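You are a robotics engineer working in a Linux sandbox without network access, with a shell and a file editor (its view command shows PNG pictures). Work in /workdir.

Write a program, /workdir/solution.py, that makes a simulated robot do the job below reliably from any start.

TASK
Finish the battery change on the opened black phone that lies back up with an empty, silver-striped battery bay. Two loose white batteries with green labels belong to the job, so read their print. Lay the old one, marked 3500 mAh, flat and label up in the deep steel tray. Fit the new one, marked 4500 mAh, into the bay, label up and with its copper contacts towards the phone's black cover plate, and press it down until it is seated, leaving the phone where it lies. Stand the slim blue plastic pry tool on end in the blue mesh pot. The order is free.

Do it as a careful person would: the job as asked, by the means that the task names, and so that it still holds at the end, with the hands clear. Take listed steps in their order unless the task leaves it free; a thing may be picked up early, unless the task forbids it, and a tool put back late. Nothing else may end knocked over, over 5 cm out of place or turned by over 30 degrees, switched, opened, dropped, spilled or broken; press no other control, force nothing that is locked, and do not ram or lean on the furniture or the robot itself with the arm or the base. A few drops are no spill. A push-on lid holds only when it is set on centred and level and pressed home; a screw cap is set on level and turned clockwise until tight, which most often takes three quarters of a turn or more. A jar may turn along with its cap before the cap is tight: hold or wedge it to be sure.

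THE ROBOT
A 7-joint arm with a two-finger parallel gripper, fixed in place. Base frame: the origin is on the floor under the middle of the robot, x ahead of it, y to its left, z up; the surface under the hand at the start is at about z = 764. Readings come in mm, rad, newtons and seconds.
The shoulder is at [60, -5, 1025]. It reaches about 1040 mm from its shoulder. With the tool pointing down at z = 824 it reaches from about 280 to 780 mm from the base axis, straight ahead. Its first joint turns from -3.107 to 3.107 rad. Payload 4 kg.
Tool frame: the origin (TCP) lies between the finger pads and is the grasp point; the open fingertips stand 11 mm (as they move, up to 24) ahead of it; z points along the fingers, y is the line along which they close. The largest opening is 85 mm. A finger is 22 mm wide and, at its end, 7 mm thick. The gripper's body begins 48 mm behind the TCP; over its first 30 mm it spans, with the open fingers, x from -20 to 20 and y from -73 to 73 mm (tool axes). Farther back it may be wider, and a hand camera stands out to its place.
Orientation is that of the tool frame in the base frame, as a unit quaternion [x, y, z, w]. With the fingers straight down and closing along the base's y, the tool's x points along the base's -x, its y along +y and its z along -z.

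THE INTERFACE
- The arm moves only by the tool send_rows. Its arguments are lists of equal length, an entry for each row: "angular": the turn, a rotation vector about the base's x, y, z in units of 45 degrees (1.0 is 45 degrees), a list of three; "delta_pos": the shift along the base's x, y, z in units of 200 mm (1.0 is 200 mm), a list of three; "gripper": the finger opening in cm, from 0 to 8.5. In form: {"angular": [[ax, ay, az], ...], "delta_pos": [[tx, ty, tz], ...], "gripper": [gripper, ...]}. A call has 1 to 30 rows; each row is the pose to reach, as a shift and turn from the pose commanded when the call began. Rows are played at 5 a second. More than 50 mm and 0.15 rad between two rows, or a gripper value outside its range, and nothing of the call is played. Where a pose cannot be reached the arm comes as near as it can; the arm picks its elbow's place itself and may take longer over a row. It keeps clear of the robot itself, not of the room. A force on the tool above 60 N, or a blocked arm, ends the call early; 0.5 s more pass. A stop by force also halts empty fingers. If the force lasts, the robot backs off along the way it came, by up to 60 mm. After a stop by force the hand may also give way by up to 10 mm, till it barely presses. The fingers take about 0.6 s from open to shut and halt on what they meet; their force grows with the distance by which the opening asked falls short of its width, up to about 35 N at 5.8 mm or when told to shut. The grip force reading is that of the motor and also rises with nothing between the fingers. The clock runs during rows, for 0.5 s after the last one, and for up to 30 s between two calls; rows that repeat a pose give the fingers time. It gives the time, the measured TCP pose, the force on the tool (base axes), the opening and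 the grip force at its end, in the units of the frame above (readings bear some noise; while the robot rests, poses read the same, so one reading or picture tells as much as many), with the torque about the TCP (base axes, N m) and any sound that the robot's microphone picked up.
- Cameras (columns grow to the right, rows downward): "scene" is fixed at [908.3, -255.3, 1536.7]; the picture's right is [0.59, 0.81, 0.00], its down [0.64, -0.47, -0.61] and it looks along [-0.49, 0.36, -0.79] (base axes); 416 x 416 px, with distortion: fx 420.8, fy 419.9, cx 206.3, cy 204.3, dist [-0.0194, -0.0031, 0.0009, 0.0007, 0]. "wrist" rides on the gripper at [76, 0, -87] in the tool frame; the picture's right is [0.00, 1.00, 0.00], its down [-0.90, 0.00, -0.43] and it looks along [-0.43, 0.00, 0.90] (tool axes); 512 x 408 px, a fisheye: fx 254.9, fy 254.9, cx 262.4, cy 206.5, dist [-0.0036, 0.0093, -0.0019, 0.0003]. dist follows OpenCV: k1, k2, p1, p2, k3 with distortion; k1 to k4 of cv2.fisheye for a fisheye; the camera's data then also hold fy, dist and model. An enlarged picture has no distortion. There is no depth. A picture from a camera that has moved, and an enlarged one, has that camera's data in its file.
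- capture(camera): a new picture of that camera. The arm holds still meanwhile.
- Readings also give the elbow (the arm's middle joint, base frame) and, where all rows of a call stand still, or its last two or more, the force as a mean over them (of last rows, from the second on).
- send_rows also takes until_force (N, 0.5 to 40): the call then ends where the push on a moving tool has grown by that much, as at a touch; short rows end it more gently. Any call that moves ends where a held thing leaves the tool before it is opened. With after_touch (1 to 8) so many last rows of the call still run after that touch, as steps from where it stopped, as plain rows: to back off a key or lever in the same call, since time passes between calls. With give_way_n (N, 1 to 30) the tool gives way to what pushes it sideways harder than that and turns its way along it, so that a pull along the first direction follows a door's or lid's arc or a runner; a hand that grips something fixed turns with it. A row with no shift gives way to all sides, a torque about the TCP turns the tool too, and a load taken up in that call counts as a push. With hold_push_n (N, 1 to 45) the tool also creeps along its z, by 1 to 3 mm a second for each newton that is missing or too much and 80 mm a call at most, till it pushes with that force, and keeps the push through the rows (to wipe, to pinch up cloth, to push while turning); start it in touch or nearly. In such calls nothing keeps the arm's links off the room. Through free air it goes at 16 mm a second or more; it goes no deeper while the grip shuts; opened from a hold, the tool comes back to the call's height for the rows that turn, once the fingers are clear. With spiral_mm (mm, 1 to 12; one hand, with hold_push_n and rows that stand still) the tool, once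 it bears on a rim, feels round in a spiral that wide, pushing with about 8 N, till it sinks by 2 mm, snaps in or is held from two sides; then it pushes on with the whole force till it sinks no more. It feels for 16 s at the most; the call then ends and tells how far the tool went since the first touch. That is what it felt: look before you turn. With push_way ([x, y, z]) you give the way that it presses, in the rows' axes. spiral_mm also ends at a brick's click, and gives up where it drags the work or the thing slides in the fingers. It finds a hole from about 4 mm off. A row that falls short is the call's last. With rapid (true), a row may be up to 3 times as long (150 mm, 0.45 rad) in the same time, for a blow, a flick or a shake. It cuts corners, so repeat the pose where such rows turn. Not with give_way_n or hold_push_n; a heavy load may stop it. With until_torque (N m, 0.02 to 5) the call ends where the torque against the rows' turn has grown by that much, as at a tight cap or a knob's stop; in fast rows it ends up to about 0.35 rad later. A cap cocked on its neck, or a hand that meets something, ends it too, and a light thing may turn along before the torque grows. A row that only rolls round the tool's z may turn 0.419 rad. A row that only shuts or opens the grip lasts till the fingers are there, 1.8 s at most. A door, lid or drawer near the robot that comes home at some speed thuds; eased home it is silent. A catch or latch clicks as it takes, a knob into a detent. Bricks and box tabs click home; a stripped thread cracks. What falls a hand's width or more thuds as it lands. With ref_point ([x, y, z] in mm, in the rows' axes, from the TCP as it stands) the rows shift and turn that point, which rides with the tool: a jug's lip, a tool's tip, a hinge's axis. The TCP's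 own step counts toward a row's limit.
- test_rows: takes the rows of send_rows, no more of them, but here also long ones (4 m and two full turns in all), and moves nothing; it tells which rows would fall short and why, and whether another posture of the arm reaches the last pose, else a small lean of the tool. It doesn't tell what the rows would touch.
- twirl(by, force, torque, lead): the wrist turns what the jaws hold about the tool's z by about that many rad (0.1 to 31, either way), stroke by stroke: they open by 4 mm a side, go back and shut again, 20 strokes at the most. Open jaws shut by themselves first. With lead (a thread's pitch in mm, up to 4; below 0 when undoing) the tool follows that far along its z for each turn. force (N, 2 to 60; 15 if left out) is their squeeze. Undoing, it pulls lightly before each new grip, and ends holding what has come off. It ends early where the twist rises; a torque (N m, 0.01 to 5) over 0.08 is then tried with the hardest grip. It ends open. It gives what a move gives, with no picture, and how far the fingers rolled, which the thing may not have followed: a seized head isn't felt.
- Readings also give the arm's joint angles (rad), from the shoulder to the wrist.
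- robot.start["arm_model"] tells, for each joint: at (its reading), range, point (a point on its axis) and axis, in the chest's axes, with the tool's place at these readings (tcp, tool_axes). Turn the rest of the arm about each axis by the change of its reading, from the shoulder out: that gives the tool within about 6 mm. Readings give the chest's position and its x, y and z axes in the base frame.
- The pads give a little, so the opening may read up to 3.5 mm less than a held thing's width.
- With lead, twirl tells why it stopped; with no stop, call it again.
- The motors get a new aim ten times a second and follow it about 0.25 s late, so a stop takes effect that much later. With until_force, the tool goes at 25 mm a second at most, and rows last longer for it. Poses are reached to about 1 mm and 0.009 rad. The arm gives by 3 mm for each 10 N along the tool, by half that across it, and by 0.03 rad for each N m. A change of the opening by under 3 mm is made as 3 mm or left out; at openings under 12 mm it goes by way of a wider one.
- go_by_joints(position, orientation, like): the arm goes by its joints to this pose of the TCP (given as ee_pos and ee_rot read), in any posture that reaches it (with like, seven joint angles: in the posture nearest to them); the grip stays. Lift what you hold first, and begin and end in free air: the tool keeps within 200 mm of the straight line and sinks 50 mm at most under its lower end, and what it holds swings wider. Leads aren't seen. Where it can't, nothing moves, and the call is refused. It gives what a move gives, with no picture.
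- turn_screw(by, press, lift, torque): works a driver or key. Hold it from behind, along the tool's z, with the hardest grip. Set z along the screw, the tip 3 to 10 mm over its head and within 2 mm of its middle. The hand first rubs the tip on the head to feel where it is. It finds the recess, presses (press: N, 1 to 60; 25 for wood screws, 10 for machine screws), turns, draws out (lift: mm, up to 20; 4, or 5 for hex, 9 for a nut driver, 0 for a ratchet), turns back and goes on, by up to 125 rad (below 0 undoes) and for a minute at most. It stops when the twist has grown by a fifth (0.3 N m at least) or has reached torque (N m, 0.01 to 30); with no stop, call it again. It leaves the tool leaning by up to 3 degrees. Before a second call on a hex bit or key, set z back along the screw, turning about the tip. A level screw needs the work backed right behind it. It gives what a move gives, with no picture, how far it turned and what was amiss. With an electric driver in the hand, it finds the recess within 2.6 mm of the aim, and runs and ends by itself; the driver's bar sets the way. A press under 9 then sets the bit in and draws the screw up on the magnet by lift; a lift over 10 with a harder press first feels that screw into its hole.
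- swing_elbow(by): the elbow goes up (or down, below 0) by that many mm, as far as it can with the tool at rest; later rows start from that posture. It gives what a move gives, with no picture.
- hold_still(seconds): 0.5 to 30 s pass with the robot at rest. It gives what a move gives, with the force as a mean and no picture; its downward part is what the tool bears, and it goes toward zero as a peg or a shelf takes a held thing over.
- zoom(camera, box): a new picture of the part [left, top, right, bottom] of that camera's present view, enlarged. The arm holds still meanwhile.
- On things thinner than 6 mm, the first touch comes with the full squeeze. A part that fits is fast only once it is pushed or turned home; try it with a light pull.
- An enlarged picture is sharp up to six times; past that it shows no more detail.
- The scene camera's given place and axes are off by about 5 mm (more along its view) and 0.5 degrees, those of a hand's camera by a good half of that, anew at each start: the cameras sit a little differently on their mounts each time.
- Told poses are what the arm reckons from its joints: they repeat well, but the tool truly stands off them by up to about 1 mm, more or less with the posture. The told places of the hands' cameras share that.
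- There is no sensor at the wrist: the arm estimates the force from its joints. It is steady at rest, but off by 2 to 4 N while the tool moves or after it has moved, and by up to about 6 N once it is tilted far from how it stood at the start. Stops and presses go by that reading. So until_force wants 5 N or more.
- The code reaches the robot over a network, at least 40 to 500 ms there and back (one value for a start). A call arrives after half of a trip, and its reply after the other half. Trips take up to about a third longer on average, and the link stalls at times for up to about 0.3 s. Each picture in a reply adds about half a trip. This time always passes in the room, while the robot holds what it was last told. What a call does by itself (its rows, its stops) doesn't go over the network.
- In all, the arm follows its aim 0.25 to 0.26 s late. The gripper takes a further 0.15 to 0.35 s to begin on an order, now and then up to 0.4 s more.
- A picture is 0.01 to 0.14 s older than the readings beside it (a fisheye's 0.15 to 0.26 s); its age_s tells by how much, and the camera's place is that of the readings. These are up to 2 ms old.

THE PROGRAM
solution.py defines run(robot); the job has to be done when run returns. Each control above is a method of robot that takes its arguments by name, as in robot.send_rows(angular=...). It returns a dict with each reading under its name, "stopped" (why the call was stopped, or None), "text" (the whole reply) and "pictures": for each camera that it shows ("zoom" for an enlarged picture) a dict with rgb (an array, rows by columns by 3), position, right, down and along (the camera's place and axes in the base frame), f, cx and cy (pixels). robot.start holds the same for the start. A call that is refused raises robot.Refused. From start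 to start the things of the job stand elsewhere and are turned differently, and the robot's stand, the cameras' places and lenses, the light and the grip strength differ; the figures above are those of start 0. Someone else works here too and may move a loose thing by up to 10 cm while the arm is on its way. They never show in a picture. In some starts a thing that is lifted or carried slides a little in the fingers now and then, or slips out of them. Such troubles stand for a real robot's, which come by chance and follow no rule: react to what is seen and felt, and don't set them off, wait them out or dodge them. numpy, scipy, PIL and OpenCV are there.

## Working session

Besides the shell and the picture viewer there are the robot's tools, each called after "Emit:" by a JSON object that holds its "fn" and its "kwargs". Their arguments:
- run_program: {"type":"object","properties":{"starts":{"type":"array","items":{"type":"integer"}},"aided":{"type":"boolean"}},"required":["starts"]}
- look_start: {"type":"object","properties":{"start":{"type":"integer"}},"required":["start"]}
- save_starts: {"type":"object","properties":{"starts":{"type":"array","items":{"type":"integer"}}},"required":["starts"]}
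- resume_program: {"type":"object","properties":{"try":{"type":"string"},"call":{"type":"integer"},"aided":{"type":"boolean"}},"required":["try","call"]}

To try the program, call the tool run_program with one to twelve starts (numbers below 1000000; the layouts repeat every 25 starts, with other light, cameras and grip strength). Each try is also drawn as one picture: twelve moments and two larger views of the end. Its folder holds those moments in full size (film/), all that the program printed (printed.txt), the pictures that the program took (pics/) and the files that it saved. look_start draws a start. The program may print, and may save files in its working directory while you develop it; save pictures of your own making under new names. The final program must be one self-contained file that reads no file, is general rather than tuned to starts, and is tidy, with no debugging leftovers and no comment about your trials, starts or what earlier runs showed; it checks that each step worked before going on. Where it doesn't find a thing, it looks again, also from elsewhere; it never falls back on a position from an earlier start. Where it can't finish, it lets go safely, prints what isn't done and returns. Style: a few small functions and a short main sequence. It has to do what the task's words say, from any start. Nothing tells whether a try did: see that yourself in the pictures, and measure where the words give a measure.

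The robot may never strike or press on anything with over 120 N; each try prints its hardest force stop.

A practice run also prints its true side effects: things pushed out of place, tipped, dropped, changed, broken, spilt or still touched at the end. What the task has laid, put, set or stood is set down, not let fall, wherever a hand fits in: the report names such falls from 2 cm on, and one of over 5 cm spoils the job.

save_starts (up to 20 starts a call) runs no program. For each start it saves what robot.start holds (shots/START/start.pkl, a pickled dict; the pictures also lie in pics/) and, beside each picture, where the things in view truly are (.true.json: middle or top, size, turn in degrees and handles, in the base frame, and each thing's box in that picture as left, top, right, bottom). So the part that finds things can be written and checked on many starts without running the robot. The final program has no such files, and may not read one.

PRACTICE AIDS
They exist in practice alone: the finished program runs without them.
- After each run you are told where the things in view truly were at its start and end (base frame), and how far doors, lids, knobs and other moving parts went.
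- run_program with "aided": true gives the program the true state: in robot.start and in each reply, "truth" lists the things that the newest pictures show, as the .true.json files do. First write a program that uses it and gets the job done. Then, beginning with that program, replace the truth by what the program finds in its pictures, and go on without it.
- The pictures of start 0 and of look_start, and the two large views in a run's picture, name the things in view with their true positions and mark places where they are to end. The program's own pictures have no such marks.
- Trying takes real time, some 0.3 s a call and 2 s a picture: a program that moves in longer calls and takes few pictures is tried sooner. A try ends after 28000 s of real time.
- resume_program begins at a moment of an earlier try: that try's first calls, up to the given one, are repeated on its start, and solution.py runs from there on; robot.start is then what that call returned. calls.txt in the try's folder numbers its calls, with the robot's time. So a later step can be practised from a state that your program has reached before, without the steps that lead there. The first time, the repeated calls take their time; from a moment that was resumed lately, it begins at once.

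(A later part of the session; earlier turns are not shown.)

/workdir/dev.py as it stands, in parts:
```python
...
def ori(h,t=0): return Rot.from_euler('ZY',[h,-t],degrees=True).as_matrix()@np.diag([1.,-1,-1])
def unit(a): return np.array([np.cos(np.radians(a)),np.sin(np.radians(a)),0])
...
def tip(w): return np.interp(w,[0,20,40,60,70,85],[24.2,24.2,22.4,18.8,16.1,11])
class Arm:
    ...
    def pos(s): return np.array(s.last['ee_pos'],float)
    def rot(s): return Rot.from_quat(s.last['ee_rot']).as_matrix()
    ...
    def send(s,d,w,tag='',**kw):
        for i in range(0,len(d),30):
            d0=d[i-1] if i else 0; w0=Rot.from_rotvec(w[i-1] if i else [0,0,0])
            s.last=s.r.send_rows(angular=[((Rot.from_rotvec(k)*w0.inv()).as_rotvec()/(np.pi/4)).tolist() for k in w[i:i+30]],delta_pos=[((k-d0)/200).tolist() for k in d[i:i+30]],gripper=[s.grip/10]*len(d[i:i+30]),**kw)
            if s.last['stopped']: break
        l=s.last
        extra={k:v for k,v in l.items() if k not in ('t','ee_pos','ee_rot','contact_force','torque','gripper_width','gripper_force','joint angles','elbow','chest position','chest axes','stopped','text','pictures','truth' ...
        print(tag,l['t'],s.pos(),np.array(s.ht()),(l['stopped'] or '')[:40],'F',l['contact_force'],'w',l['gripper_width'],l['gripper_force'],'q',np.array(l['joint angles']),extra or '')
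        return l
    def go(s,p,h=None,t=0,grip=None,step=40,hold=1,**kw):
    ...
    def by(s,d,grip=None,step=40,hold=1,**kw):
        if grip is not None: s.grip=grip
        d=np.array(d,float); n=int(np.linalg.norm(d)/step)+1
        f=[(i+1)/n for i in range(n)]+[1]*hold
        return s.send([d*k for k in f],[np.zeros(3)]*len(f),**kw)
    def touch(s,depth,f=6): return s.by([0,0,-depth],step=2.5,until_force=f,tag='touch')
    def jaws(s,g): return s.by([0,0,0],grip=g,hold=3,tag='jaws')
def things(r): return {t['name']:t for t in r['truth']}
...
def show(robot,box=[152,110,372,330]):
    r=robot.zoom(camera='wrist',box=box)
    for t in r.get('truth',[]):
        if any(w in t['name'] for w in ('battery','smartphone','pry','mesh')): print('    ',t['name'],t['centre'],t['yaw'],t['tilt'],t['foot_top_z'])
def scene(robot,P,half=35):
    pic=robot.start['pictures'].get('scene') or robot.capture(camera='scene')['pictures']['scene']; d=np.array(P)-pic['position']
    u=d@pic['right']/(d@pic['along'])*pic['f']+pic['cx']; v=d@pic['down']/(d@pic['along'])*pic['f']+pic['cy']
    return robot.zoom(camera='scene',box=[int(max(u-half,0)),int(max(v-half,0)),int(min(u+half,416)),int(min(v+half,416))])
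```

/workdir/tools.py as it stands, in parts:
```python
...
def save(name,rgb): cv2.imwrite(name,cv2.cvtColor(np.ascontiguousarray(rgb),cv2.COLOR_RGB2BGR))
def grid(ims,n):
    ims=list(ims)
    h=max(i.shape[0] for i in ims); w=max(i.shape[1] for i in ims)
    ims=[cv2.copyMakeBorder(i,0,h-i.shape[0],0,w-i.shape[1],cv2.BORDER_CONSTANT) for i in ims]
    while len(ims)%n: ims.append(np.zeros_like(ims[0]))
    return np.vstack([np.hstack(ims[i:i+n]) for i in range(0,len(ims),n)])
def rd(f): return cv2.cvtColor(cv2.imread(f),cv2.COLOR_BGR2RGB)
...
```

Emit:
{"fn": "run_program", "kwargs": {"starts": [3], "aided": true}}

```text
start 3: the program ran to its end; ended at 127 s after 69 calls; force stops 0; side effects: none; picture: runs/006_start3/film.png
truly, at the start (base frame, mm): old 3500 mAh battery middle [615.0, 262.0, 766.0], turned -45.0 degrees; inside of the steel wash tray top [460.0, 159.0, 767.0], turned -46.0 degrees; smartphone middle [629.0, 120.0, 770.0], turned -45.0 degrees; pry tool middle [637.0, 0.0, 770.0], turned -38.0 degrees; blue tool pot top [728.0, -77.0, 767.0], turned -45.0 degrees; mesh tool pot middle [728.0, -77.0, 808.0], turned -45.0 degrees; small work mat top [658.0, 73.0, 767.0], turned -45.0 degrees; steel wash tray middle [460.0, 159.0, 779.0], turned -46.0 degrees; new 4500 mAh battery middle [747.0, 90.0, 769.0], turned -45.0 degrees; board shield middle [664.0, 155.0, 773.0], turned -45.0 degrees; thick usb plug middle [871.0, -170.0, 774.0], turned 25.0 degrees
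truly, at the end (base frame, mm): old 3500 mAh battery middle [460.0, 160.0, 770.0], turned -46.0 degrees; inside of the steel wash tray top [460.0, 159.0, 767.0], turned -46.0 degrees; smartphone middle [630.0, 121.0, 770.0], turned -45.0 degrees; pry tool middle [654.0, 42.0, 770.0], turned -49.0 degrees; blue tool pot top [728.0, -78.0, 767.0], turned -45.0 degrees; mesh tool pot middle [728.0, -78.0, 808.0], turned -45.0 degrees; display frame middle [881.0, -105.0, 767.0], turned -32.0 degrees; new 4500 mAh battery middle [749.0, 89.0, 769.0], turned -45.0 degrees; thick usb plug middle [871.0, -170.0, 774.0], turned 25.0 degrees; small work mat top [658.0, 73.0, 767.0], turned -45.0 degrees; bent tweezers middle [870.0, 1.0, 765.0], turned -36.0 degrees; bent tweezer leg middle [876.0, 1.0, 765.0], turned to -0.0 degrees (shut 0.0, open 5.0); crumpled tissue middle [916.0, 53.0, 773.0], its own corners [[879.0, 49.0, 764.0], [923.0, 21.0, 765.0], [957.0, 57.0, 772.0], [913.0, 88.0, 768.0]], 86% lying open; board shield middle [665.0, 155.0, 773.0], turned -45.0 degrees; rubber sheet middle [947.0, -148.0, 762.0], turned -45.0 degrees; perforated phone frame middle [994.0, -91.0, 775.0], turned -13.0 degrees
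truly, parts that move: shallow bench drawer slides from 0 (shut) to 270 (open) mm: 0 at the start, 0 to 0 on the way, 0 at the end; heat button slides from 0 (shut) to 2 (open) mm: -0 at the start, -0 to -0 on the way, -0 at the end; vacuum button slides from 0 (shut) to 2 (open) mm: -0 at the start, -0 to -0 on the way, -0 at the end; earbud case lid turns from 0 (shut) to 100 (open) degrees: -0 at the start, -0 to -0 on the way, -0 at the end; bent tweezer leg turns from 0 (shut) to 5 (open) degrees: -0 at the start, -0 to -0 on the way, -0 at the end; white phone charging port slides from 0 (shut) to 0 (open) mm: 0 at the start, 0 to 0 on the way, 0 at the end; white phone power key slides from 0 (shut) to 0 (open) mm: -0 at the start, -0 to -0 on the way, -0 at the end
78 -0.08  0.38  1.49] 
     old 3500 mAh battery [460.0, 160.0, 770.0] -46.0 0 [768.0, 772.0]
     smartphone [630.0, 121.0, 770.0] -45.0 0 [767.0, 774.0]
     pry tool [637.0, 1.0, 799.0] -38.0 0 [796.0, 802.0]
     mesh tool pot [728.0, -77.0, 808.0] -45.0 0 [764.0, 852.0]
     new 4500 mAh battery [749.0, 89.0, 769.0] -45.0 0 [767.0, 771.0]
 102.7 [609.2 -34.9 972.5] [52.02 44.8 ] stopped in row 5: the held thing left th F [-1.7, -1.0, 1.7] w 0.0 26.9 q [-1.05  0.77 -0.99  1.67 -0.16  0.68  1.34] {'heard': 'thud', 'stopped in row 5': 'the held thing left the tool; the commanded pose is now the measured one'}
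 109.1 [661.4 -84.2 980.2] [-134.97   -0.04]  F [-0.3, -0.2, 2.2] w 0.0 26.7 q [ 0.15  0.84  0.74  0.93 -0.53  1.54 -1.93] 
 111.4 [720.4 -84.2 965.5] [-135.01  -44.76]  F [-3.1, 0.1, 2.4] w 0.0 27.2 q [-0.22  0.76  0.41  1.34 -1.18  1.17 -1.3 ] 
     old 3500 mAh battery [460.0, 160.0, 770.0] -46.0 0 [768.0, 772.0]
     smartphone [630.0, 121.0, 770.0] -45.0 0 [767.0, 774.0]
     pry tool [654.0, 42.0, 770.0] -49.0 0 [767.0, 773.0]
     mesh tool pot [728.0, -77.0, 808.0] -45.0 0 [764.0, 852.0]
     new 4500 mAh battery [749.0, 89.0, 769.0] -45.0 0 [767.0, 771.0]
 114.2 [721.3 -83.7 871.8] [-134.84  -45.16]  F [-3.2, 0.0, 2.3] w 0.0 27.0 q [-0.26  0.89  0.34  1.42 -1.29  1.05 -1.09] 
touch 117.6 [721.  -83.6 846.6] [-134.92  -45.08]  F [-2.4, 0.0, 2.5] w 0.0 27.1 q [-0.25  0.93  0.34  1.44 -1.33  1.04 -1.04] 
     old 3500 mAh battery [460.0, 160.0, 770.0] -46.0 0 [768.0, 772.0]
     smartphone [630.0, 121.0, 770.0] -45.0 0 [767.0, 774.0]
     pry tool [654.0, 42.0, 770.0] -49.0 0 [767.0, 773.0]
     mesh tool pot [728.0, -78.0, 808.0] -45.0 1 [764.0, 853.0]
     new 4500 mAh battery [749.0, 89.0, 769.0] -45.0 0 [767.0, 771.0]
jaws 121.0 [721.1 -83.6 846.9] [-134.92  -45.08]  F [-2.3, -0.1, 2.5] w 15.8 0.1 q [-0.25  0.93  0.34  1.44 -1.33  1.04 -1.04] {'mean force': [-2.31, -0.07, 2.6]}
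 123.1 [721.1 -83.6 906.6] [-135.09  -45.25]  F [-1.7, -0.1, 2.5] w 15.8 0.1 q [-0.24  0.83  0.37  1.41 -1.25  1.09 -1.17] 
 125.7 [728.1 -77.  949.7] [-135.33   -0.04]  F [-1.2, -0.6, 1.4] w 85.1 0.2 q [ 0.04  1.05  0.73  0.53 -0.62  1.68 -2.06] 
     old 3500 mAh battery [460.0, 160.0, 770.0] -46.0 0 [768.0, 772.0]
     smartphone [630.0, 121.0, 770.0] -45.0 0 [767.0, 774.0]
     pry tool [654.0, 42.0, 770.0] -49.0 0 [767.0, 773.0]
     mesh tool pot [728.0, -78.0, 808.0] -45.0 0 [764.0, 852.0]
     new 4500 mAh battery [749.0, 89.0, 769.0] -45.0 0 [767.0, 771.0]
```

```bash
cd /workdir; grep -v '^     ' runs/006_start3/printed.txt | sed 's/ q \[[^]]*\]//' | cut -c1-170 | sed -n '2,62p' | grep -v chest; grep -n 'new 4500' runs/006_start3/printed.txt | head -7;  python3 -c "
from tools import *
import glob
fs=sorted(glob.glob('runs/006_start3/pics/*zoom.png')); print(len(fs))
save('view/a.png',grid([cv2.resize(rd(fs[i]),(400,400),interpolation=cv2.INTER_AREA) for i in (0,1,2,3,7,9,10,11)],4))
"
```

```text
 5.9 [615.2 261.7 879.6] [-134.97   -0.04]  F [-0.2, -0.9, 1.1] w 70.0 0.2 
 7.7 [615.5 261.8 787.8] [-134.97   -0.04]  F [-0.1, 0.3, 1.3] w 70.0 0.1 
touch 10.1 [615.4 261.8 780.1] [-134.97   -0.11] stopped in row 8: the force on the tool  F [-1.0, -0.2, 1.9] w 70.3 0.6 {'stopped in row 8': "the force on the tool chang
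 11.7 [615.7 261.6 783.7] [-134.97   -0.04]  F [-1.0, 0.1, 0.1] w 70.3 0.1 {'mean force': [-0.92, -0.04, 0.14]}
jaws 13.8 [615.6 261.5 783.8] [-134.97   -0.04]  F [-1.2, 0.2, 0.3] w 60.1 19.9 {'mean force': [-0.97, 0.25, 0.24]}
 15.5 [615.7 261.3 803.8] [-134.97   -0.04]  F [0.8, -0.1, 1.3] w 60.1 19.1 
 17.8 [615.4 261.3 874.3] [-134.97   -0.04]  F [-1.1, -0.3, 0.2] w 60.1 19.8 
 19.9 [460.1 159.7 879.3] [-135.95   -0.06]  F [0.3, 0.8, 0.3] w 60.1 19.4 
 21.6 [460.2 158.  796.1] [-135.95   -0.06]  F [-1.2, 0.4, 0.7] w 60.1 20.0 
touch 23.9 [460.2 159.2 787.5] [-135.95   -0.11] stopped in row 7: the force on the tool  F [-0.5, -0.1, 1.0] w 60.1 19.0 {'stopped in row 7': "the force on the tool chan
jaws 26.7 [460.3 159.3 787.5] [-135.95   -0.11]  F [-0.4, 0.2, 0.7] w 68.3 0.0 {'mean force': [-0.4, 0.2, 0.64]}
 28.4 [460.2 158.6 878.4] [-135.95   -0.17]  F [0.8, 0.5, -0.7] w 68.3 0.1 
 32.0 [747.4  89.5 878.7] [-135.44    0.19]  F [-0.1, 0.4, 0.1] w 71.3 0.0 
 33.8 [745.9  90.6 791.5] [-134.82    0.04]  F [-0.1, 0.1, 1.4] w 71.3 0.1 
touch 36.4 [746.9  91.1 782.9] [-134.72   -0.06] stopped in row 8: the force on the tool  F [-0.5, 0.3, 1.4] w 70.3 0.5 {'stopped in row 8': "the force on the tool change
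 38.2 [746.8  91.1 786.6] [-134.82   -0.06]  F [-0.1, 0.6, 1.1] w 70.3 0.1 {'mean force': [0.68, 0.18, 0.85]}
jaws 40.5 [747.7  91.  790.4] [-134.82   -0.19]  F [-1.6, 0.5, 5.2] w 55.4 0.7 {'mean force': [-1.17, 0.51, 4.08]}
 42.3 [746.9  90.9 807. ] [-134.82   -0.17]  F [-1.1, 0.5, -0.2] w 55.4 0.1 
 44.5 [747.4  90.5 876.2] [-134.82   -0.17]  F [-0.2, 0.4, 0.7] w 55.4 0.0 
 46.5 [616.  108.3 850.9] [-134.72   -0.17]  F [-0.2, 0.1, 1.9] w 55.4 0.0 
 48.0 [617.4 107.2 799.4] [-135.23    0.08]  F [-0.7, -0.5, 0.2] w 55.4 0.1 
 49.3 [617.  108.2 799.7] [-135.23    0.15]  F [-0.4, 0.1, 1.5] w 55.4 0.0 
 50.7 [616.8 108.1 800.8] [-134.72   -0.27]  F [-0.3, 0.7, 1.1] w 55.4 0.1 
touch 53.8 [616.5 107.6 793.4] [-134.72   -0.27] stopped in row 7: the force on the tool  F [-0.8, 0.8, 1.5] w 55.4 0.4 {'stopped in row 7': "the force on the tool change
jaws 57.5 [616.6 107.7 793.4] [-134.72   -0.27]  F [-0.4, 0.7, 0.5] w 68.3 0.1 {'mean force': [-0.47, 0.74, 0.65]}
 58.8 [616.1 107.7 823.2] [-134.72   -0.11]  F [-0.4, 0.7, 0.6] w 68.3 0.2 
jaws 62.0 [616.1 107.9 823. ] [-134.72   -0.11]  F [-0.1, 0.8, 0.6] w 0.0 27.1 {'mean force': [-0.16, 0.83, 0.56]}
touch 66.0 [616.5 107.7 793.3] [-134.72   -0.11] stopped in row 16: the force on the tool F [0.0, 0.8, 1.2] w 0.0 23.8 {'stopped in row 16': "the force on the tool change
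press 67.5 [616.7 107.7 793.2] [-134.72   -0.11]  F [-1.0, 0.7, 4.1] w 0.0 23.9 {'mean force': [-0.94, 0.68, 4.0]}
press 69.0 [616.7 107.7 793.2] [-134.72   -0.11]  F [-1.6, 0.6, 5.9] w 0.0 23.9 {'mean force': [-1.61, 0.58, 5.92]}
press 70.6 [616.8 107.7 793.2] [-134.72   -0.11]  F [-2.2, 0.4, 7.6] w 0.0 24.3 {'mean force': [-2.22, 0.47, 7.61]}
press 72.2 [616.9 107.8 793.1] [-134.72   -0.11]  F [-3.4, 0.2, 10.9] w 0.0 23.9 {'mean force': [-3.45, 0.21, 10.85]}
press 73.7 [617.  107.8 793.1] [-134.72   -0.11]  F [-3.9, 0.1, 12.6] w 0.0 23.6 {'mean force': [-4.02, 0.09, 12.54]}
press 75.3 [617.  107.7 793.2] [-134.72   -0.21]  F [-5.1, -0.1, 15.9] w 0.0 24.3 {'mean force': [-5.23, -0.1, 15.79]}
press 76.8 [617.2 107.7 793.1] [-134.72   -0.21]  F [-5.8, -0.1, 17.6] w 0.0 24.3 {'mean force': [-5.86, -0.19, 17.56]}
press 78.4 [617.3 107.7 793.1] [-134.72   -0.27]  F [-5.5, 0.2, 20.3] w 0.0 24.0 {'mean force': [-5.57, 0.23, 20.26]}
t: 78.4
ee_pos: [617.3, 107.7, 793.1]
ee_rot: [-0.385, 0.923, -0.001, 0.003]
contact_force: [-5.5, 0.2, 20.3]
mean force: [-5.57, 0.23, 20.26]
torque: [0.03, 0.29, -0.05]
gripper_width: 0.0
gripper_force: 24.0
joint angles: [0.429, 0.894, 0.45, 1.391, -0.431, 0.949, -2.229]
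elbow: [362.0, 132.0, 1285.9]
joints allow a turn about the tool's z of: [1.222, -6.283]
 80.4 [616.7 107.9 841.2] [-134.72    0.04]  F [-0.4, 0.8, 1.2] w 84.8 0.1 
 87.3 [609.3 -36.4 900.7] [52.21  0.  ]  F [0.6, -0.1, 1.7] w 20.1 0.1 
 89.6 [608.8 -36.  852. ] [52.04 44.94]  F [-2.5, 0.6, 2.4] w 20.1 0.1 
 91.1 [609.3 -35.1 799. ] [52.06 44.85]  F [-1.2, -0.4, 2.1] w 20.1 0.0 
touch 94.0 [609.3 -35.  791.6] [52.06 44.85] stopped in row 6: the force on the tool  F [-2.6, -0.2, 3.5] w 20.1 0.1 {'stopped in row 6': "the force on the tool changed b
 95.4 [609.5 -34.9 791.6] [52.06 44.85]  F [-2.3, 0.0, 3.1] w 20.1 0.1 
jaws 98.2 [609.4 -35.1 792.6] [52.04 44.94]  F [-1.9, 0.3, 5.4] w 7.6 33.8 {'mean force': [-2.12, 0.15, 4.29]}
 100.1 [609.2 -35.  822.1] [52.04 44.94]  F [-1.5, -0.5, 2.4] w 7.6 33.9 
 102.7 [609.2 -34.9 972.5] [52.02 44.8 ] stopped in row 5: the held thing left th F [-1.7, -1.0, 1.7] w 0.0 26.9 {'heard': 'thud', 'stopped in row 5': 'the held thing lef
 109.1 [661.4 -84.2 980.2] [-134.97   -0.04]  F [-0.3, -0.2, 2.2] w 0.0 26.7 
 111.4 [720.4 -84.2 965.5] [-135.01  -44.76]  F [-3.1, 0.1, 2.4] w 0.0 27.2 
 114.2 [721.3 -83.7 871.8] [-134.84  -45.16]  F [-3.2, 0.0, 2.3] w 0.0 27.0 
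29:     new 4500 mAh battery [748.0, 89.0, 769.0] -45.0 0 [767.0, 771.0]
39:     new 4500 mAh battery [748.0, 89.0, 769.0] -45.0 0 [767.0, 771.0]
45:     new 4500 mAh battery [748.0, 89.0, 769.0] -45.0 0 [767.0, 771.0]
52:     new 4500 mAh battery [748.0, 89.0, 769.0] -45.0 0 [767.0, 771.0]
80:     new 4500 mAh battery [749.0, 89.0, 769.0] -45.0 0 [767.0, 771.0]
88:     new 4500 mAh battery [749.0, 89.0, 769.0] -45.0 0 [767.0, 771.0]
97:     new 4500 mAh battery [749.0, 89.0, 769.0] -45.0 0 [767.0, 771.0]
16
```

View /workdir/view/a.png

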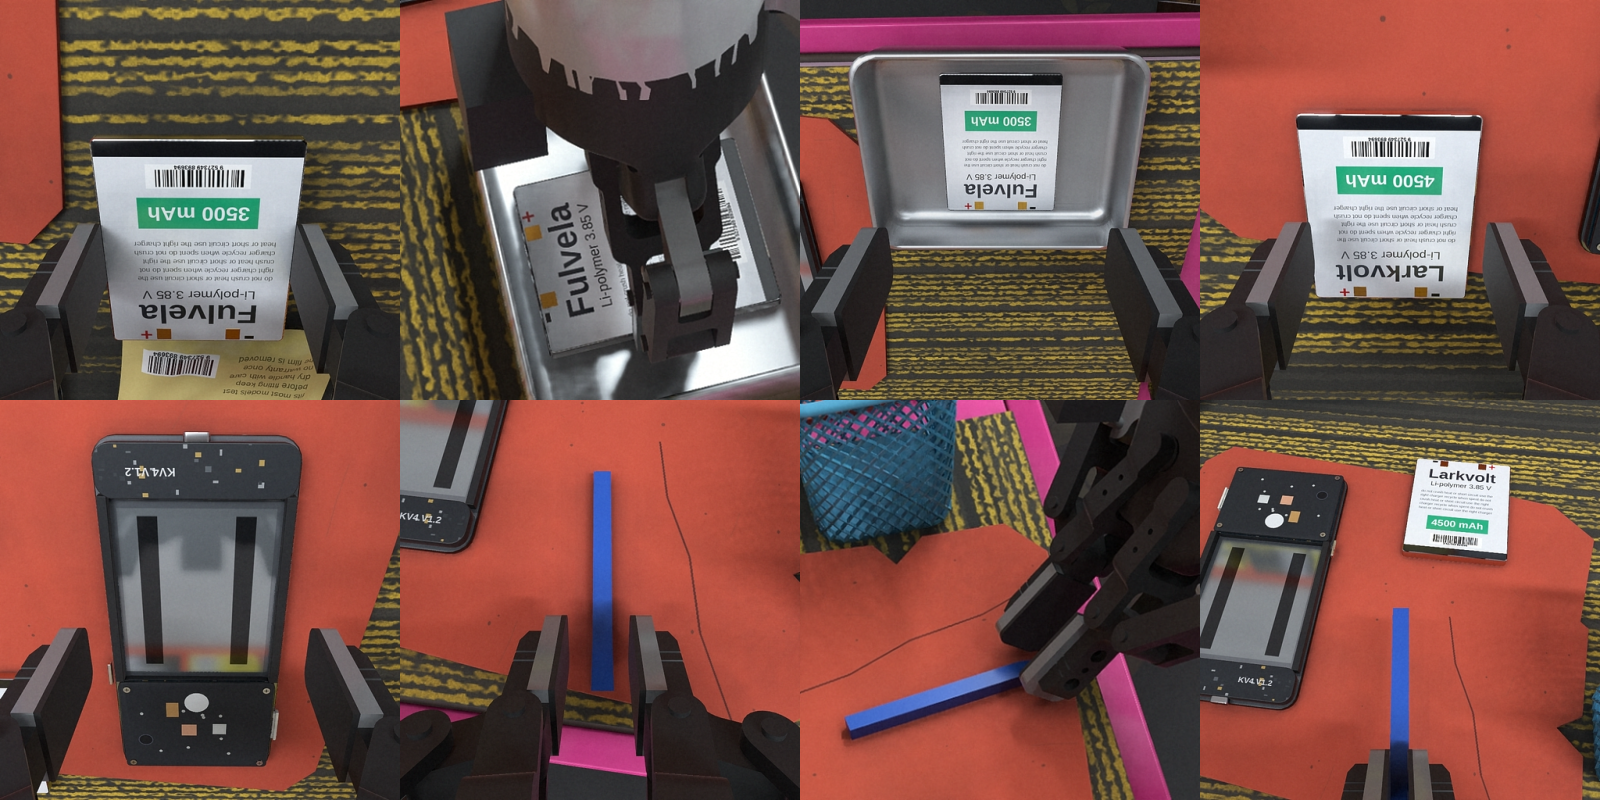

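```bash
cd /workdir; cut -c1-110 runs/006_start3/calls.txt | sed -n '14,24p;52,60p'
```

```text
14 26.7 s send_rows
15 28.4 s send_rows
16 29.0 s zoom
17 32.0 s send_rows
18 33.8 s send_rows
19 36.4 s send_rows
20 38.2 s send_rows
21 40.5 s send_rows
22 42.3 s send_rows
23 42.7 s zoom
24 44.5 s send_rows
52 94.0 s send_rows
53 95.4 s send_rows
54 95.9 s zoom
55 98.2 s send_rows
56 100.1 s send_rows
57 100.7 s zoom
58 102.7 s send_rows
59 109.1 s send_rows
60 111.4 s send_rows
```

```bash
cd /workdir; sed -i "s/extra={k:v for k,v in l.items() if k not in (/extra={k:v for k,v in l.items() if not k.startswith('stopped') and k not in ('mean force',/" dev.py; cat > exp.py <<'E'
def run(robot):
    a=Arm(robot); a.grip=70
    show(robot,[282,200,362,280])
    for g in (66,63,60,57,54):
        a.jaws(g)
        if g in (63,57): show(robot,[272,200,352,280]); scene(robot,[747,90,780],35)
    a.by(Z*20,step=8); show(robot)
E
cat dev.py exp.py > solution.py
```

```text
(no output)
```

Emit:
{"fn": "resume_program", "kwargs": {"try": "runs/006_start3", "call": 20, "aided": true}}

```text
start 3: the program ran to its end; ended at 54 s after 14 calls; force stops 0; side effects: none; picture: runs/007_start3/film.png
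truly, at the start (base frame, mm): old 3500 mAh battery middle [615.0, 262.0, 766.0], turned -45.0 degrees; inside of the steel wash tray top [460.0, 159.0, 767.0], turned -46.0 degrees; smartphone middle [629.0, 120.0, 770.0], turned -45.0 degrees; pry tool middle [637.0, 0.0, 770.0], turned -38.0 degrees; blue tool pot top [728.0, -77.0, 767.0], turned -45.0 degrees; mesh tool pot middle [728.0, -77.0, 808.0], turned -45.0 degrees; small work mat top [658.0, 73.0, 767.0], turned -45.0 degrees; steel wash tray middle [460.0, 159.0, 779.0], turned -46.0 degrees; new 4500 mAh battery middle [747.0, 90.0, 769.0], turned -45.0 degrees; board shield middle [664.0, 155.0, 773.0], turned -45.0 degrees; thick usb plug middle [871.0, -170.0, 774.0], turned 25.0 degrees
truly, at the end (base frame, mm): old 3500 mAh battery middle [460.0, 160.0, 770.0], turned -46.0 degrees; inside of the steel wash tray top [460.0, 159.0, 767.0], turned -46.0 degrees; smartphone middle [629.0, 120.0, 770.0], turned -45.0 degrees; pry tool middle [637.0, 0.0, 770.0], turned -38.0 degrees; blue tool pot top [728.0, -77.0, 767.0], turned -45.0 degrees; new 4500 mAh battery middle [749.0, 89.0, 769.0], turned -45.0 degrees; tiny screw middle [701.0, 149.0, 773.0], turned -45.0 degrees; white phone power key middle [670.0, 108.0, 771.0], slid to -0.0 (shut 0.0, open 0.0); small work mat top [658.0, 73.0, 767.0], turned -45.0 degrees; board shield middle [664.0, 155.0, 773.0], turned -45.0 degrees; sim tray middle [649.0, 171.0, 771.0], turned 45.0 degrees; bent tweezers middle [870.0, 1.0, 765.0], turned -36.0 degrees; bent tweezer leg middle [876.0, 1.0, 765.0], turned to -0.0 degrees (shut 0.0, open 5.0); mesh tool pot middle [728.0, -77.0, 808.0], turned -45.0 degrees; crumpled tissue middle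 [916.0, 53.0, 773.0], its own corners [[879.0, 49.0, 764.0], [923.0, 21.0, 765.0], [957.0, 57.0, 772.0], [913.0, 88.0, 768.0]], 86% lying open; white phone charging port middle [574.0, 65.0, 771.0], slid to 0.0 (shut 0.0, open 0.0)
truly, parts that move: shallow bench drawer slides from 0 (shut) to 270 (open) mm: 0 at the start, 0 to 0 on the way, 0 at the end; heat button slides from 0 (shut) to 2 (open) mm: -0 at the start, -0 to -0 on the way, -0 at the end; vacuum button slides from 0 (shut) to 2 (open) mm: -0 at the start, -0 to -0 on the way, -0 at the end; earbud case lid turns from 0 (shut) to 100 (open) degrees: -0 at the start, -0 to -0 on the way, -0 at the end; bent tweezer leg turns from 0 (shut) to 5 (open) degrees: -0 at the start, -0 to -0 on the way, -0 at the end; white phone power key slides from 0 (shut) to 0 (open) mm: -0 at the start, -0 to -0 on the way, -0 at the end; white phone charging port slides from 0 (shut) to 0 (open) mm: 0 at the start, 0 to 0 on the way, 0 at the end
     old 3500 mAh battery [460.0, 160.0, 770.0] -46.0 0 [768.0, 772.0]
     smartphone [629.0, 120.0, 770.0] -45.0 0 [767.0, 774.0]
     pry tool [637.0, 0.0, 770.0] -38.0 0 [767.0, 773.0]
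     new 4500 mAh battery [747.0, 90.0, 769.0] -45.0 0 [767.0, 771.0]
     mesh tool pot [728.0, -77.0, 808.0] -45.0 0 [764.0, 852.0]
jaws 40.9 [746.8  91.  786.8] [-134.82   -0.17]  F [-0.2, 0.7, 1.1] w 66.3 0.2 q [ 0.26  1.2   0.46  0.68 -0.44  1.32 -2.32] 
jaws 42.6 [746.8  91.  786.8] [-134.82   -0.17]  F [-0.2, 0.7, 1.1] w 63.7 0.0 q [ 0.26  1.2   0.46  0.68 -0.44  1.32 -2.32] 
     old 3500 mAh battery [460.0, 160.0, 770.0] -46.0 0 [768.0, 772.0]
     smartphone [629.0, 120.0, 770.0] -45.0 0 [767.0, 774.0]
     pry tool [637.0, 0.0, 770.0] -38.0 0 [767.0, 773.0]
     new 4500 mAh battery [747.0, 90.0, 769.0] -45.0 0 [767.0, 771.0]
     mesh tool pot [728.0, -77.0, 808.0] -45.0 0 [764.0, 852.0]
jaws 46.2 [747.2  90.9 787.7] [-134.82   -0.23]  F [-1.3, -0.1, 2.3] w 60.7 0.5 q [ 0.26  1.2   0.46  0.68 -0.44  1.32 -2.32] 
jaws 48.2 [747.   91.6 790. ] [-134.72   -0.26] stopped in row 4: the held thing left th F [-0.6, -0.7, 0.8] w 57.8 0.1 q [ 0.27  1.19  0.46  0.7  -0.43  1.31 -2.32] 
     old 3500 mAh battery [460.0, 160.0, 770.0] -46.0 0 [768.0, 772.0]
     smartphone [629.0, 120.0, 770.0] -45.0 0 [767.0, 774.0]
     pry tool [637.0, 0.0, 770.0] -38.0 0 [767.0, 773.0]
     new 4500 mAh battery [749.0, 89.0, 769.0] -45.0 0 [767.0, 771.0]
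     mesh tool pot [728.0, -77.0, 808.0] -45.0 0 [764.0, 852.0]
jaws 51.9 [747.4  91.8 791. ] [-134.72   -0.41]  F [-0.3, 0.5, 1.0] w 53.5 0.1 q [ 0.27  1.19  0.46  0.7  -0.44  1.31 -2.32] 
 53.6 [747.   91.8 810.8] [-134.72   -0.41]  F [0.7, 0.6, -0.2] w 53.5 0.1 q [ 0.26  1.16  0.46  0.68 -0.43  1.35 -2.33] 
     old 3500 mAh battery [460.0, 160.0, 770.0] -46.0 0 [768.0, 772.0]
     smartphone [629.0, 120.0, 770.0] -45.0 0 [767.0, 774.0]
     pry tool [637.0, 0.0, 770.0] -38.0 0 [767.0, 773.0]
     new 4500 mAh battery [749.0, 89.0, 769.0] -45.0 0 [767.0, 771.0]
     mesh tool pot [728.0, -77.0, 808.0] -45.0 0 [764.0, 852.0]
```

```bash
cd /workdir; python3 -c "
from tools import *
import glob
fs=sorted(glob.glob('runs/007_start3/pics/*zoom.png')); print(len(fs))
save('view/a.png',grid([(255*(cv2.resize(rd(fs[i]),(450,450),interpolation=cv2.INTER_AREA)/255.)**0.7).astype(np.uint8) for i in (0,1,3)],3))
"
```

```text
6
```

View /workdir/view/a.png

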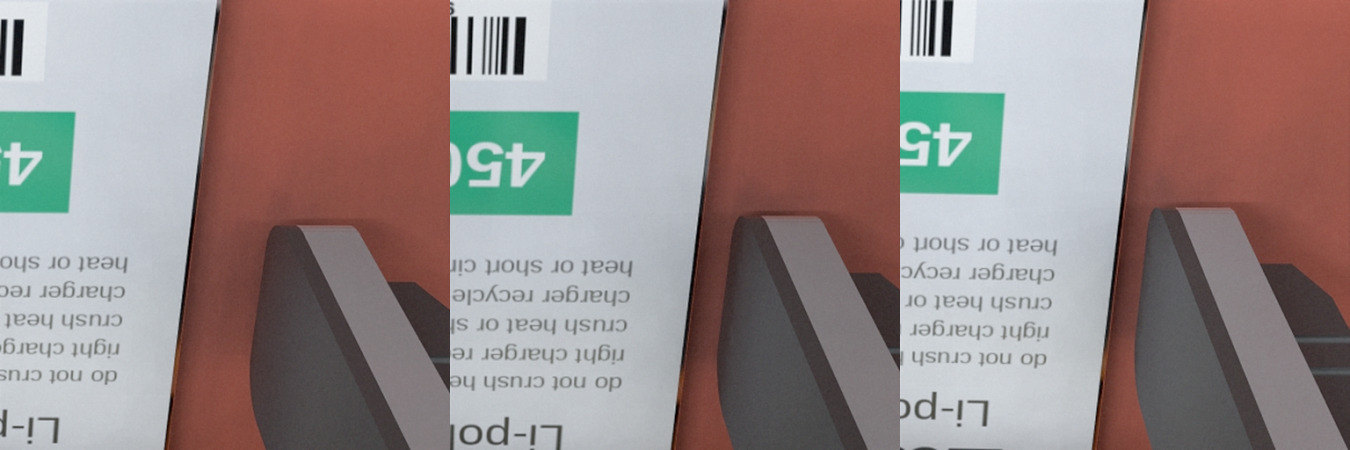

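```bash
cd /workdir; python3 - <<'E'
s=open('dev.py').read()
s=s.replace("print(tag,l['t'],","if tag or l['stopped']: print(tag,l['t'],").replace(",'q',np.array(l['joint angles'])",",'j7',l['joint angles'][6]").replace("[:40]","[17:40]")
s+='''
def tru(a,name):
    r=a.r.capture(camera='wrist'); T=things(r)
    if name not in T: T=things(a.r.capture(camera='scene'))
    t=T.get(name)
    if t: print('    ',name[:8],t['centre'],t['yaw'],t['tilt'],t['foot_top_z'],'in tool',(np.array(t['centre'])-a.pos())@a.rot(),'w',a.last['gripper_width'])
    return t
'''
open('dev.py','w').write(s)
E
cat > exp.py <<'E'
def run(robot):
    a=Arm(robot)
    a.go([500,100,950],-90); T=things(robot.capture(camera='wrist')); T.update(things(robot.start))
    t=T['pry tool']
    for th,sq in ((45,0),(45,5),(30,0),(18,0)):
        print('== tilt',th,sq)
        d=t['yaw']+90
        if unit(d)@unit(-10)<0: d+=180
        g=np.array(t['centre'])-unit(d)*37; R=ori(d,th)
        g[2]=767
        p=g-R@[-11,0,24.2]
        a.go([p[0],p[1],900],d,grip=18); a.go(p+Z*60,d,th); a.go(p+Z*8,d,th)
        a.touch(15); a.by(-Z*0.8)
        a.jaws(sq); a.by(Z*30,step=10); tru(a,'pry tool'); a.by(Z*150,tag='up'); tru(a,'pry tool')
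        a.go(a.pos()-unit(d)*50,d,-20,tag='tilt'); tru(a,'pry tool')
        robot.hold_still(seconds=10); tru(a,'pry tool')
        a.go(p+Z*100,d,th); a.go(p+Z*10,d,th); tru(a,'pry tool'); a.touch(20); a.jaws(18); a.by(Z*80); t=tru(a,'pry tool')
    a.go([500,100,900],-90); T.update(things(robot.capture(camera='wrist')))
    b=T['new 4500 mAh battery']; c=np.array(b['centre']); h=-135
    a.go([c[0],c[1],880],h,grip=67)
    a.go([c[0],c[1],767+tip(67)+8],h)
    a.touch(15); a.jaws(55); a.by(Z*20,step=8); tru(a,'new 4500 mAh battery'); a.by(Z*50)
    p=T['smartphone']; c=np.array(p['centre'])-17.3*unit(p['yaw']+90); h=p['yaw']-90
    a.go([c[0],c[1],850],h)
    for i in range(3): a.go([c[0],c[1],800],h,tag='hover')
    show(robot)
    a.touch(20); show(robot)
    a.jaws(68); a.by(Z*30); show(robot)
    a.jaws(0)
    a.touch(35)
    for i in range(12):
        r=a.by(-Z*2,hold=2,tag='press')
    a.by(Z*40); a.jaws(85); show(robot)
E
cat dev.py exp.py > solution.py
```

```text
(no output)
```

Emit:
{"fn": "run_program", "kwargs": {"starts": [7], "aided": true}}

```text
start 7: the program ran to its end; ended at 205 s after 122 calls; force stops 0; side effects: none; picture: runs/008_start7/film.png
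truly, at the start (base frame, mm): old 3500 mAh battery middle [544.0, 191.0, 766.0], turned -45.0 degrees; inside of the steel wash tray top [387.0, 135.0, 767.0], turned -78.0 degrees; smartphone middle [559.0, 50.0, 770.0], turned -45.0 degrees; pry tool middle [589.0, -39.0, 770.0], turned 167.0 degrees; mesh tool pot middle [658.0, -148.0, 808.0], turned -45.0 degrees; small work mat top [587.0, 2.0, 767.0], turned -45.0 degrees; board shield middle [593.0, 84.0, 773.0], turned -45.0 degrees; new 4500 mAh battery middle [676.0, 19.0, 769.0], turned -45.0 degrees; steel wash tray middle [387.0, 135.0, 779.0], turned -78.0 degrees; bent tweezers middle [799.0, -69.0, 765.0], turned -36.0 degrees; spare parts box middle [798.0, 194.0, 1024.0], turned -44.0 degrees; shallow bench drawer middle [513.0, 107.0, 707.0], slid to 0.0 (shut 0.0, open 270.0); bent tweezer leg middle [805.0, -70.0, 765.0], turned to -0.0 degrees (shut 0.0, open 5.0); spare parts box middle [800.0, 197.0, 997.0], turned -44.0 degrees; spare parts box middle [867.0, 125.0, 1024.0], turned -45.0 degrees; spare parts box middle [801.0, 196.0, 970.0], turned -45.0 degrees
truly, at the end (base frame, mm): old 3500 mAh battery middle [544.0, 191.0, 766.0], turned -45.0 degrees; inside of the steel wash tray top [387.0, 135.0, 767.0], turned -78.0 degrees; smartphone middle [561.0, 50.0, 770.0], turned -45.0 degrees; pry tool middle [590.0, -39.0, 770.0], turned 167.0 degrees; blue tool pot top [669.0, -153.0, 767.0], turned -45.0 degrees; tiny screw middle [558.0, 90.0, 773.0], turned -45.0 degrees; tiny screw middle [601.0, 47.0, 773.0], turned -45.0 degrees; white phone power key middle [601.0, 38.0, 771.0], slid to -0.0 (shut 0.0, open 0.0); small work mat top [588.0, 2.0, 767.0], turned -45.0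 degrees; white phone charging port middle [505.0, -6.0, 771.0], slid to -0.0 (shut 0.0, open 0.0); board shield middle [595.0, 85.0, 773.0], turned -45.0 degrees; sim tray middle [580.0, 101.0, 771.0], turned 45.0 degrees; tiny screw middle [589.0, 122.0, 773.0], turned -45.0 degrees; tiny screw middle [633.0, 79.0, 773.0], turned -45.0 degrees; shallow bench drawer middle [513.0, 107.0, 707.0], slid to 0.0 (shut 0.0, open 270.0); new 4500 mAh battery middle [677.0, 20.0, 769.0], turned -45.0 degrees
truly, parts that move: shallow bench drawer slides from 0 (shut) to 270 (open) mm: 0 at the start, 0 to 0 on the way, 0 at the end; bent tweezer leg turns from 0 (shut) to 5 (open) degrees: -0 at the start, -0 to -0 on the way, -0 at the end; earbud case lid turns from 0 (shut) to 100 (open) degrees: -0 at the start, -0 to -0 on the way, -0 at the end; heat button slides from 0 (shut) to 2 (open) mm: -0 at the start, -0 to -0 on the way, -0 at the end; white phone charging port slides from 0 (shut) to 0 (open) mm: 0 at the start, 0 to 0 on the way, -0 at the end; white phone power key slides from 0 (shut) to 0 (open) mm: -0 at the start, -0 to -0 on the way, -0 at the end
-45.0 0 [764.0, 852.0]
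touch 176.4 [546.9  37.5 793.7] [-135.08    0.04]  the force on the tool  F [1.3, -1.0, 0.4] w 55.3 0.4 j7 -2.035 
     old 3500 mAh battery [544.0, 191.0, 766.0] -45.0 0 [764.0, 768.0]
     smartphone [559.0, 50.0, 770.0] -45.0 0 [767.0, 774.0]
     pry tool [589.0, -39.0, 770.0] 167.0 0 [767.0, 773.0]
     new 4500 mAh battery [676.0, 20.0, 769.0] -45.0 0 [767.0, 771.0]
     mesh tool pot [669.0, -153.0, 808.0] -45.0 0 [764.0, 852.0]
jaws 178.4 [546.9  37.5 793.7] [-135.08   -0.36]  F [1.3, -0.4, -1.1] w 67.9 0.1 j7 -2.026 
     old 3500 mAh battery [544.0, 191.0, 766.0] -45.0 0 [764.0, 768.0]
     smartphone [559.0, 50.0, 770.0] -45.0 0 [767.0, 774.0]
     pry tool [589.0, -39.0, 770.0] 167.0 0 [767.0, 773.0]
     new 4500 mAh battery [676.0, 20.0, 769.0] -45.0 0 [767.0, 771.0]
jaws 182.0 [546.5  37.7 823.3] [-134.72   -0.36]  F [0.8, 0.7, -1.5] w 0.0 24.5 j7 -2.046 
touch 185.7 [546.5  37.  793.9] [-134.72   -0.36] : the force on the tool F [1.1, -0.4, 0.0] w 0.0 20.7 j7 -2.018 
press 187.0 [546.7  37.1 793.8] [-134.82   -0.26]  F [-0.4, -1.7, 3.3] w 0.0 20.7 j7 -2.021 
press 188.2 [546.7  37.1 793.8] [-134.82   -0.36]  F [-1.0, -0.7, 7.3] w 0.0 21.0 j7 -2.019 
press 189.5 [546.8  37.1 793.7] [-134.82   -0.36]  F [-2.1, -0.7, 11.2] w 0.0 20.7 j7 -2.018 
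press 190.8 [546.9  37.1 793.7] [-134.72   -0.36]  F [-3.4, -0.8, 15.1] w 0.0 21.0 j7 -2.018 
press 192.0 [547.   37.1 793.6] [-134.72   -0.36]  F [-4.7, -0.8, 18.8] w 0.0 21.2 j7 -2.018 
press 193.3 [547.4  36.8 793.6] [-134.72   -0.51]  F [-5.8, -0.9, 22.7] w 0.0 20.9 j7 -2.018 
press 194.5 [547.5  36.8 793.5] [-134.72   -0.47]  F [-5.4, -1.3, 26.2] w 0.0 21.4 j7 -2.016 
press 195.8 [547.7  36.8 793.5] [-134.72   -0.47]  F [-6.6, -1.5, 30.1] w 0.0 21.4 j7 -2.016 
press 197.0 [547.9  36.9 793.5] [-134.72   -0.57]  F [-7.8, -1.4, 33.8] w 0.0 20.5 j7 -2.016 
press 198.3 [547.9  37.3 793.1] [-134.72   -0.57]  F [-8.9, -1.5, 37.7] w 0.0 21.2 j7 -2.016 
press 199.5 [548.2  37.3 793.1] [-134.72   -0.57]  F [-10.2, -1.4, 41.4] w 0.0 20.6 j7 -2.016 
press 200.8 [548.4  37.3 793.1] [-134.72   -0.74]  F [-9.2, -1.0, 45.1] w 0.0 20.8 j7 -2.016 
jaws 204.3 [546.2  37.7 809.6] [-134.72   -0.19]  F [1.4, -0.3, -0.9] w 84.7 0.1 j7 -2.032 
     old 3500 mAh battery [544.0, 191.0, 766.0] -45.0 0 [764.0, 768.0]
     smartphone [561.0, 50.0, 770.0] -45.0 0 [767.0, 774.0]
     pry tool [590.0, -39.0, 770.0] 167.0 0 [767.0, 773.0]
     new 4500 mAh battery [677.0, 20.0, 769.0] -45.0 0 [767.0, 771.0]
```

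```bash
cd /workdir; cut -c1-150 runs/008_start7/printed.txt | head -62
```

```text
== tilt 45 0
touch 13.7 [581.7 -83.3 816.7] [76.98 41.9 ]  the force on the tool  F [0.8, 0.0, 0.1] w 17.8 0.4 j7 1.965 
jaws 16.6 [581.3 -82.8 815.5] [77.11 42.28]  F [1.9, -0.8, -1.1] w 0.0 23.2 j7 1.963 
     pry tool [589.0, -39.0, 770.0] 167.0 0 [767.0, 773.0] in tool [-17.72  -8.52  85.59] w 0.0
up 20.2 [581.2 -82.5 996.3] [77.17 42.42]  F [0.8, 0.3, -1.2] w 0.0 22.9 j7 1.789 
     pry tool [589.0, -39.0, 770.0] 167.0 0 [767.0, 773.0] in tool [-119.4   -20.97  196.14] w 0.0
tilt 23.1 [ 570.  -131.1  996. ] [ 77.27 -19.8 ]  F [-0.4, -0.3, -0.2] w 0.0 22.6 j7 1.169 
     pry tool [589.0, -39.0, 770.0] 167.0 0 [767.0, 773.0] in tool [165.    -2.72 180.79] w 0.0
     pry tool [589.0, -39.0, 770.0] 167.0 0 [767.0, 773.0] in tool [165.    -2.72 180.79] w 0.0
     pry tool [589.0, -39.0, 770.0] 167.0 0 [767.0, 773.0] in tool [ 1.65 -5.93 66.53] w 0.0
touch 39.9 [582.7 -86.6 816.9] [76.54 42.17]  the force on the tool  F [0.7, -0.4, 1.3] w 0.0 23.1 j7 1.922 
jaws 41.8 [582.1 -85.3 816.7] [76.72 42.56]  F [1.0, 0.2, 0.4] w 17.8 0.2 j7 1.913 
     pry tool [589.0, -39.0, 770.0] 167.0 0 [767.0, 773.0] in tool [-51.   -13.4  124.19] w 17.8
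== tilt 45 5
touch 50.2 [581.8 -83.8 813.3] [76.98 42.15]  the force on the tool  F [0.1, -0.9, 1.9] w 17.8 0.1 j7 1.909 
jaws 53.1 [581.4 -83.5 812.5] [77.02 42.49]  F [-0.8, -0.1, 0.4] w 4.5 0.1 j7 1.909 
     pry tool [589.0, -39.0, 770.0] 167.0 0 [767.0, 773.0] in tool [-15.22  -7.46  83.87] w 3.8
up 56.6 [581.1 -83.5 992.8] [77.08 42.47]  F [1.4, 0.0, -0.5] w 3.8 0.0 j7 1.747 
     pry tool [589.0, -39.0, 770.0] 167.0 0 [767.0, 773.0] in tool [-116.6   -19.04  194.23] w 3.8
tilt 59.5 [ 569.8 -132.3  992.1] [ 77.15 -20.07]  F [-1.5, 0.6, 0.3] w 3.8 0.0 j7 1.145 
     pry tool [589.0, -39.0, 770.0] 167.0 0 [767.0, 773.0] in tool [165.67  -2.23 175.92] w 3.8
     pry tool [589.0, -39.0, 770.0] 167.0 0 [767.0, 773.0] in tool [165.67  -2.23 175.92] w 3.8
     pry tool [589.0, -39.0, 770.0] 167.0 0 [767.0, 773.0] in tool [ 3.14 -5.3  63.8 ] w 5.2
touch 76.4 [582.3 -85.4 813.8] [76.94 42.85]  the force on the tool  F [0.2, -1.2, 0.2] w 4.5 0.3 j7 1.878 
jaws 78.3 [581.8 -85.1 813.3] [77.  42.9]  F [-1.6, -1.1, -0.5] w 18.5 0.0 j7 1.876 
     pry tool [589.0, -39.0, 770.0] 167.0 0 [767.0, 773.0] in tool [-50.2  -11.38 121.38] w 18.5
== tilt 30 0
touch 86.9 [580.6 -78.3 793.6] [77.13 29.95]  the force on the tool  F [-0.6, -1.1, -0.1] w 18.5 0.1 j7 1.674 
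jaws 90.2 [580.2 -78.2 793.7] [77.29 30.11]  F [0.0, -0.2, 2.7] w 7.3 31.2 j7 1.676 
     pry tool [590.0, -39.0, 799.0] 167.0 0 [796.0, 802.0] in tool [22.4   0.28 40.91] w 7.3
up 93.7 [580.3 -77.7 973.4] [77.11 30.04]  F [0.8, 0.2, -0.7] w 7.3 31.3 j7 1.58 
     pry tool [589.0, -39.0, 950.0] 167.0 0 [947.0, 953.0] in tool [22.62 -0.18 40.11] w 7.3
tilt 96.2 [ 569.6 -126.7  972.6] [ 76.83 -20.21]  F [-1.1, -0.2, 0.7] w 7.3 30.7 j7 1.114 
     pry tool [571.0, -119.0, 927.0] 167.0 50 [891.0, 962.0] in tool [23.09 -0.16 40.1 ] w 7.3
     pry tool [571.0, -119.0, 927.0] 167.0 50 [891.0, 962.0] in tool [23.09 -0.16 40.1 ] w 7.3
     pry tool [589.0, -39.0, 780.0] 167.0 0 [777.0, 783.0] in tool [23.23  0.56 39.93] w 7.3
touch 113.4 [579.9 -78.  793.7] [77.02 29.95]  the force on the tool  F [1.4, -0.7, -0.4] w 7.3 30.2 j7 1.658 
jaws 115.4 [580.  -78.  793.7] [77.02 29.95]  F [1.0, -0.7, -0.3] w 17.8 0.0 j7 1.658 
     pry tool [589.0, -39.0, 770.0] 167.0 0 [767.0, 773.0] in tool [-17.04   0.38 109.63] w 17.8
== tilt 18 0
touch 123.4 [581.6 -71.9 793.6] [77.2  18.08]  the force on the tool  F [-0.1, -1.0, -0.2] w 17.8 0.1 j7 1.466 
jaws 126.6 [581.2 -71.9 793.6] [76.84 18.02]  F [-0.2, -1.5, 1.6] w 7.3 30.9 j7 1.461 
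     pry tool [589.0, -39.0, 800.0] 167.0 0 [797.0, 803.0] in tool [25.24  0.33 32.45] w 7.3
up 130.2 [581.3 -72.1 973.2] [76.77 18.1 ]  F [0.6, -1.2, -0.6] w 7.3 30.5 j7 1.44 
     pry tool [589.0, -39.0, 949.0] 167.0 0 [946.0, 952.0] in tool [24.78 -0.06 33.56] w 7.3
tilt 132.5 [ 569.8 -120.9  972.9] [ 76.95 -20.17]  F [-0.5, 0.0, -0.7] w 7.3 30.6 j7 1.107 
     pry tool [572.0, -109.0, 934.0] 167.0 38 [904.0, 963.0] in tool [24.76 -0.44 32.34] w 7.3
     pry tool [573.0, -109.0, 933.0] 167.0 38 [904.0, 963.0] in tool [25.32  0.54 33.2 ] w 7.3
     pry tool [588.0, -39.0, 780.0] 167.0 1 [776.0, 783.0] in tool [24.81 -0.06 32.21] w 7.3
touch 149.4 [581.4 -72.  793.6] [77.17 17.94]  the force on the tool  F [0.5, -0.3, -1.5] w 7.3 31.2 j7 1.456 
jaws 151.1 [581.4 -72.  793.6] [77.17 17.94]  F [0.5, -0.2, -2.0] w 17.8 0.1 j7 1.456 
     pry tool [589.0, -39.0, 770.0] 167.0 0 [767.0, 773.0] in tool [ -0.11   0.03 108.6 ] w 17.8
touch 164.2 [676.1  19.2 784.5] [-134.97   -0.09]  the force on the tool  F [-0.5, -0.8, 0.7] w 67.2 0.1 j7 -2.098 
jaws 166.1 [676.8  18.5 786.4] [-135.08   -0.15]  F [2.7, -0.4, 1.7] w 59.8 18.0 j7 -2.098 
 167.7 [675.9  19.1 804.1] [-135.08   -0.15]  the held thing left th F [0.0, 0.2, -1.1] w 55.3 0.1 j7 -2.107 
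     new 4500 [676.0, 20.0, 769.0] -45.0 0 [767.0, 771.0] in tool [-0.61  0.53 35.1 ] w 55.3
hover 172.1 [547.4  37.  799. ] [-135.08    0.23]  F [0.9, 0.0, -0.2] w 55.3 0.0 j7 -2.04 
hover 173.1 [547.   38.7 800.5] [-135.08   -0.02]  F [0.1, -0.6, -1.0] w 55.3 0.1 j7 -2.046 
hover 174.2 [546.3  37.8 800.6] [-135.08   -0.02]  F [0.6, -0.2, -0.2] w 55.3 0.0 j7 -2.044 
     old 3500 mAh battery [544.0, 191.0, 766.0] -45.0 0 [764.0, 768.0]
     smartphone [559.0, 50.0, 770.0] -45.0 0 [767.0, 774.0]
     pry tool [589.0, -39.0, 770.0] 167.0 0 [767.0, 773.0]
```

```bash
cd /workdir; cat > exp.py <<'E'
def run(robot):
    a=Arm(robot)
    a.go([500,100,950],-90); T=things(robot.capture(camera='wrist')); T.update(things(robot.start))
    for name,z in (('new 4500 mAh battery',767),('old 3500 mAh battery',764)):
        b=T[name]
        a.go([b['centre'][0],b['centre'][1],880],-135,grip=67)
        for pre,sq in ((0,55),(0,0),(2,55),(2,0),(4,0),(2,58)):
            print('==',name,pre,sq)
            c=np.array(b['centre']); h=b['yaw']-90
            a.go([c[0],c[1],z+tip(67)+8],h,grip=67)
            a.touch(15)
            if pre: a.by(-Z*pre,tag='pre')
            a.jaws(sq); a.by(Z*(pre+4),step=1.5,tag='lift'); a.by(Z*12,step=3,tag='lift'); b=tru(a,name)
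            a.touch(25); a.jaws(67); a.by(Z*15); b=tru(a,name)
        a.by(Z*80)
E
cat dev.py exp.py > solution.py
```

```text
(no output)
```

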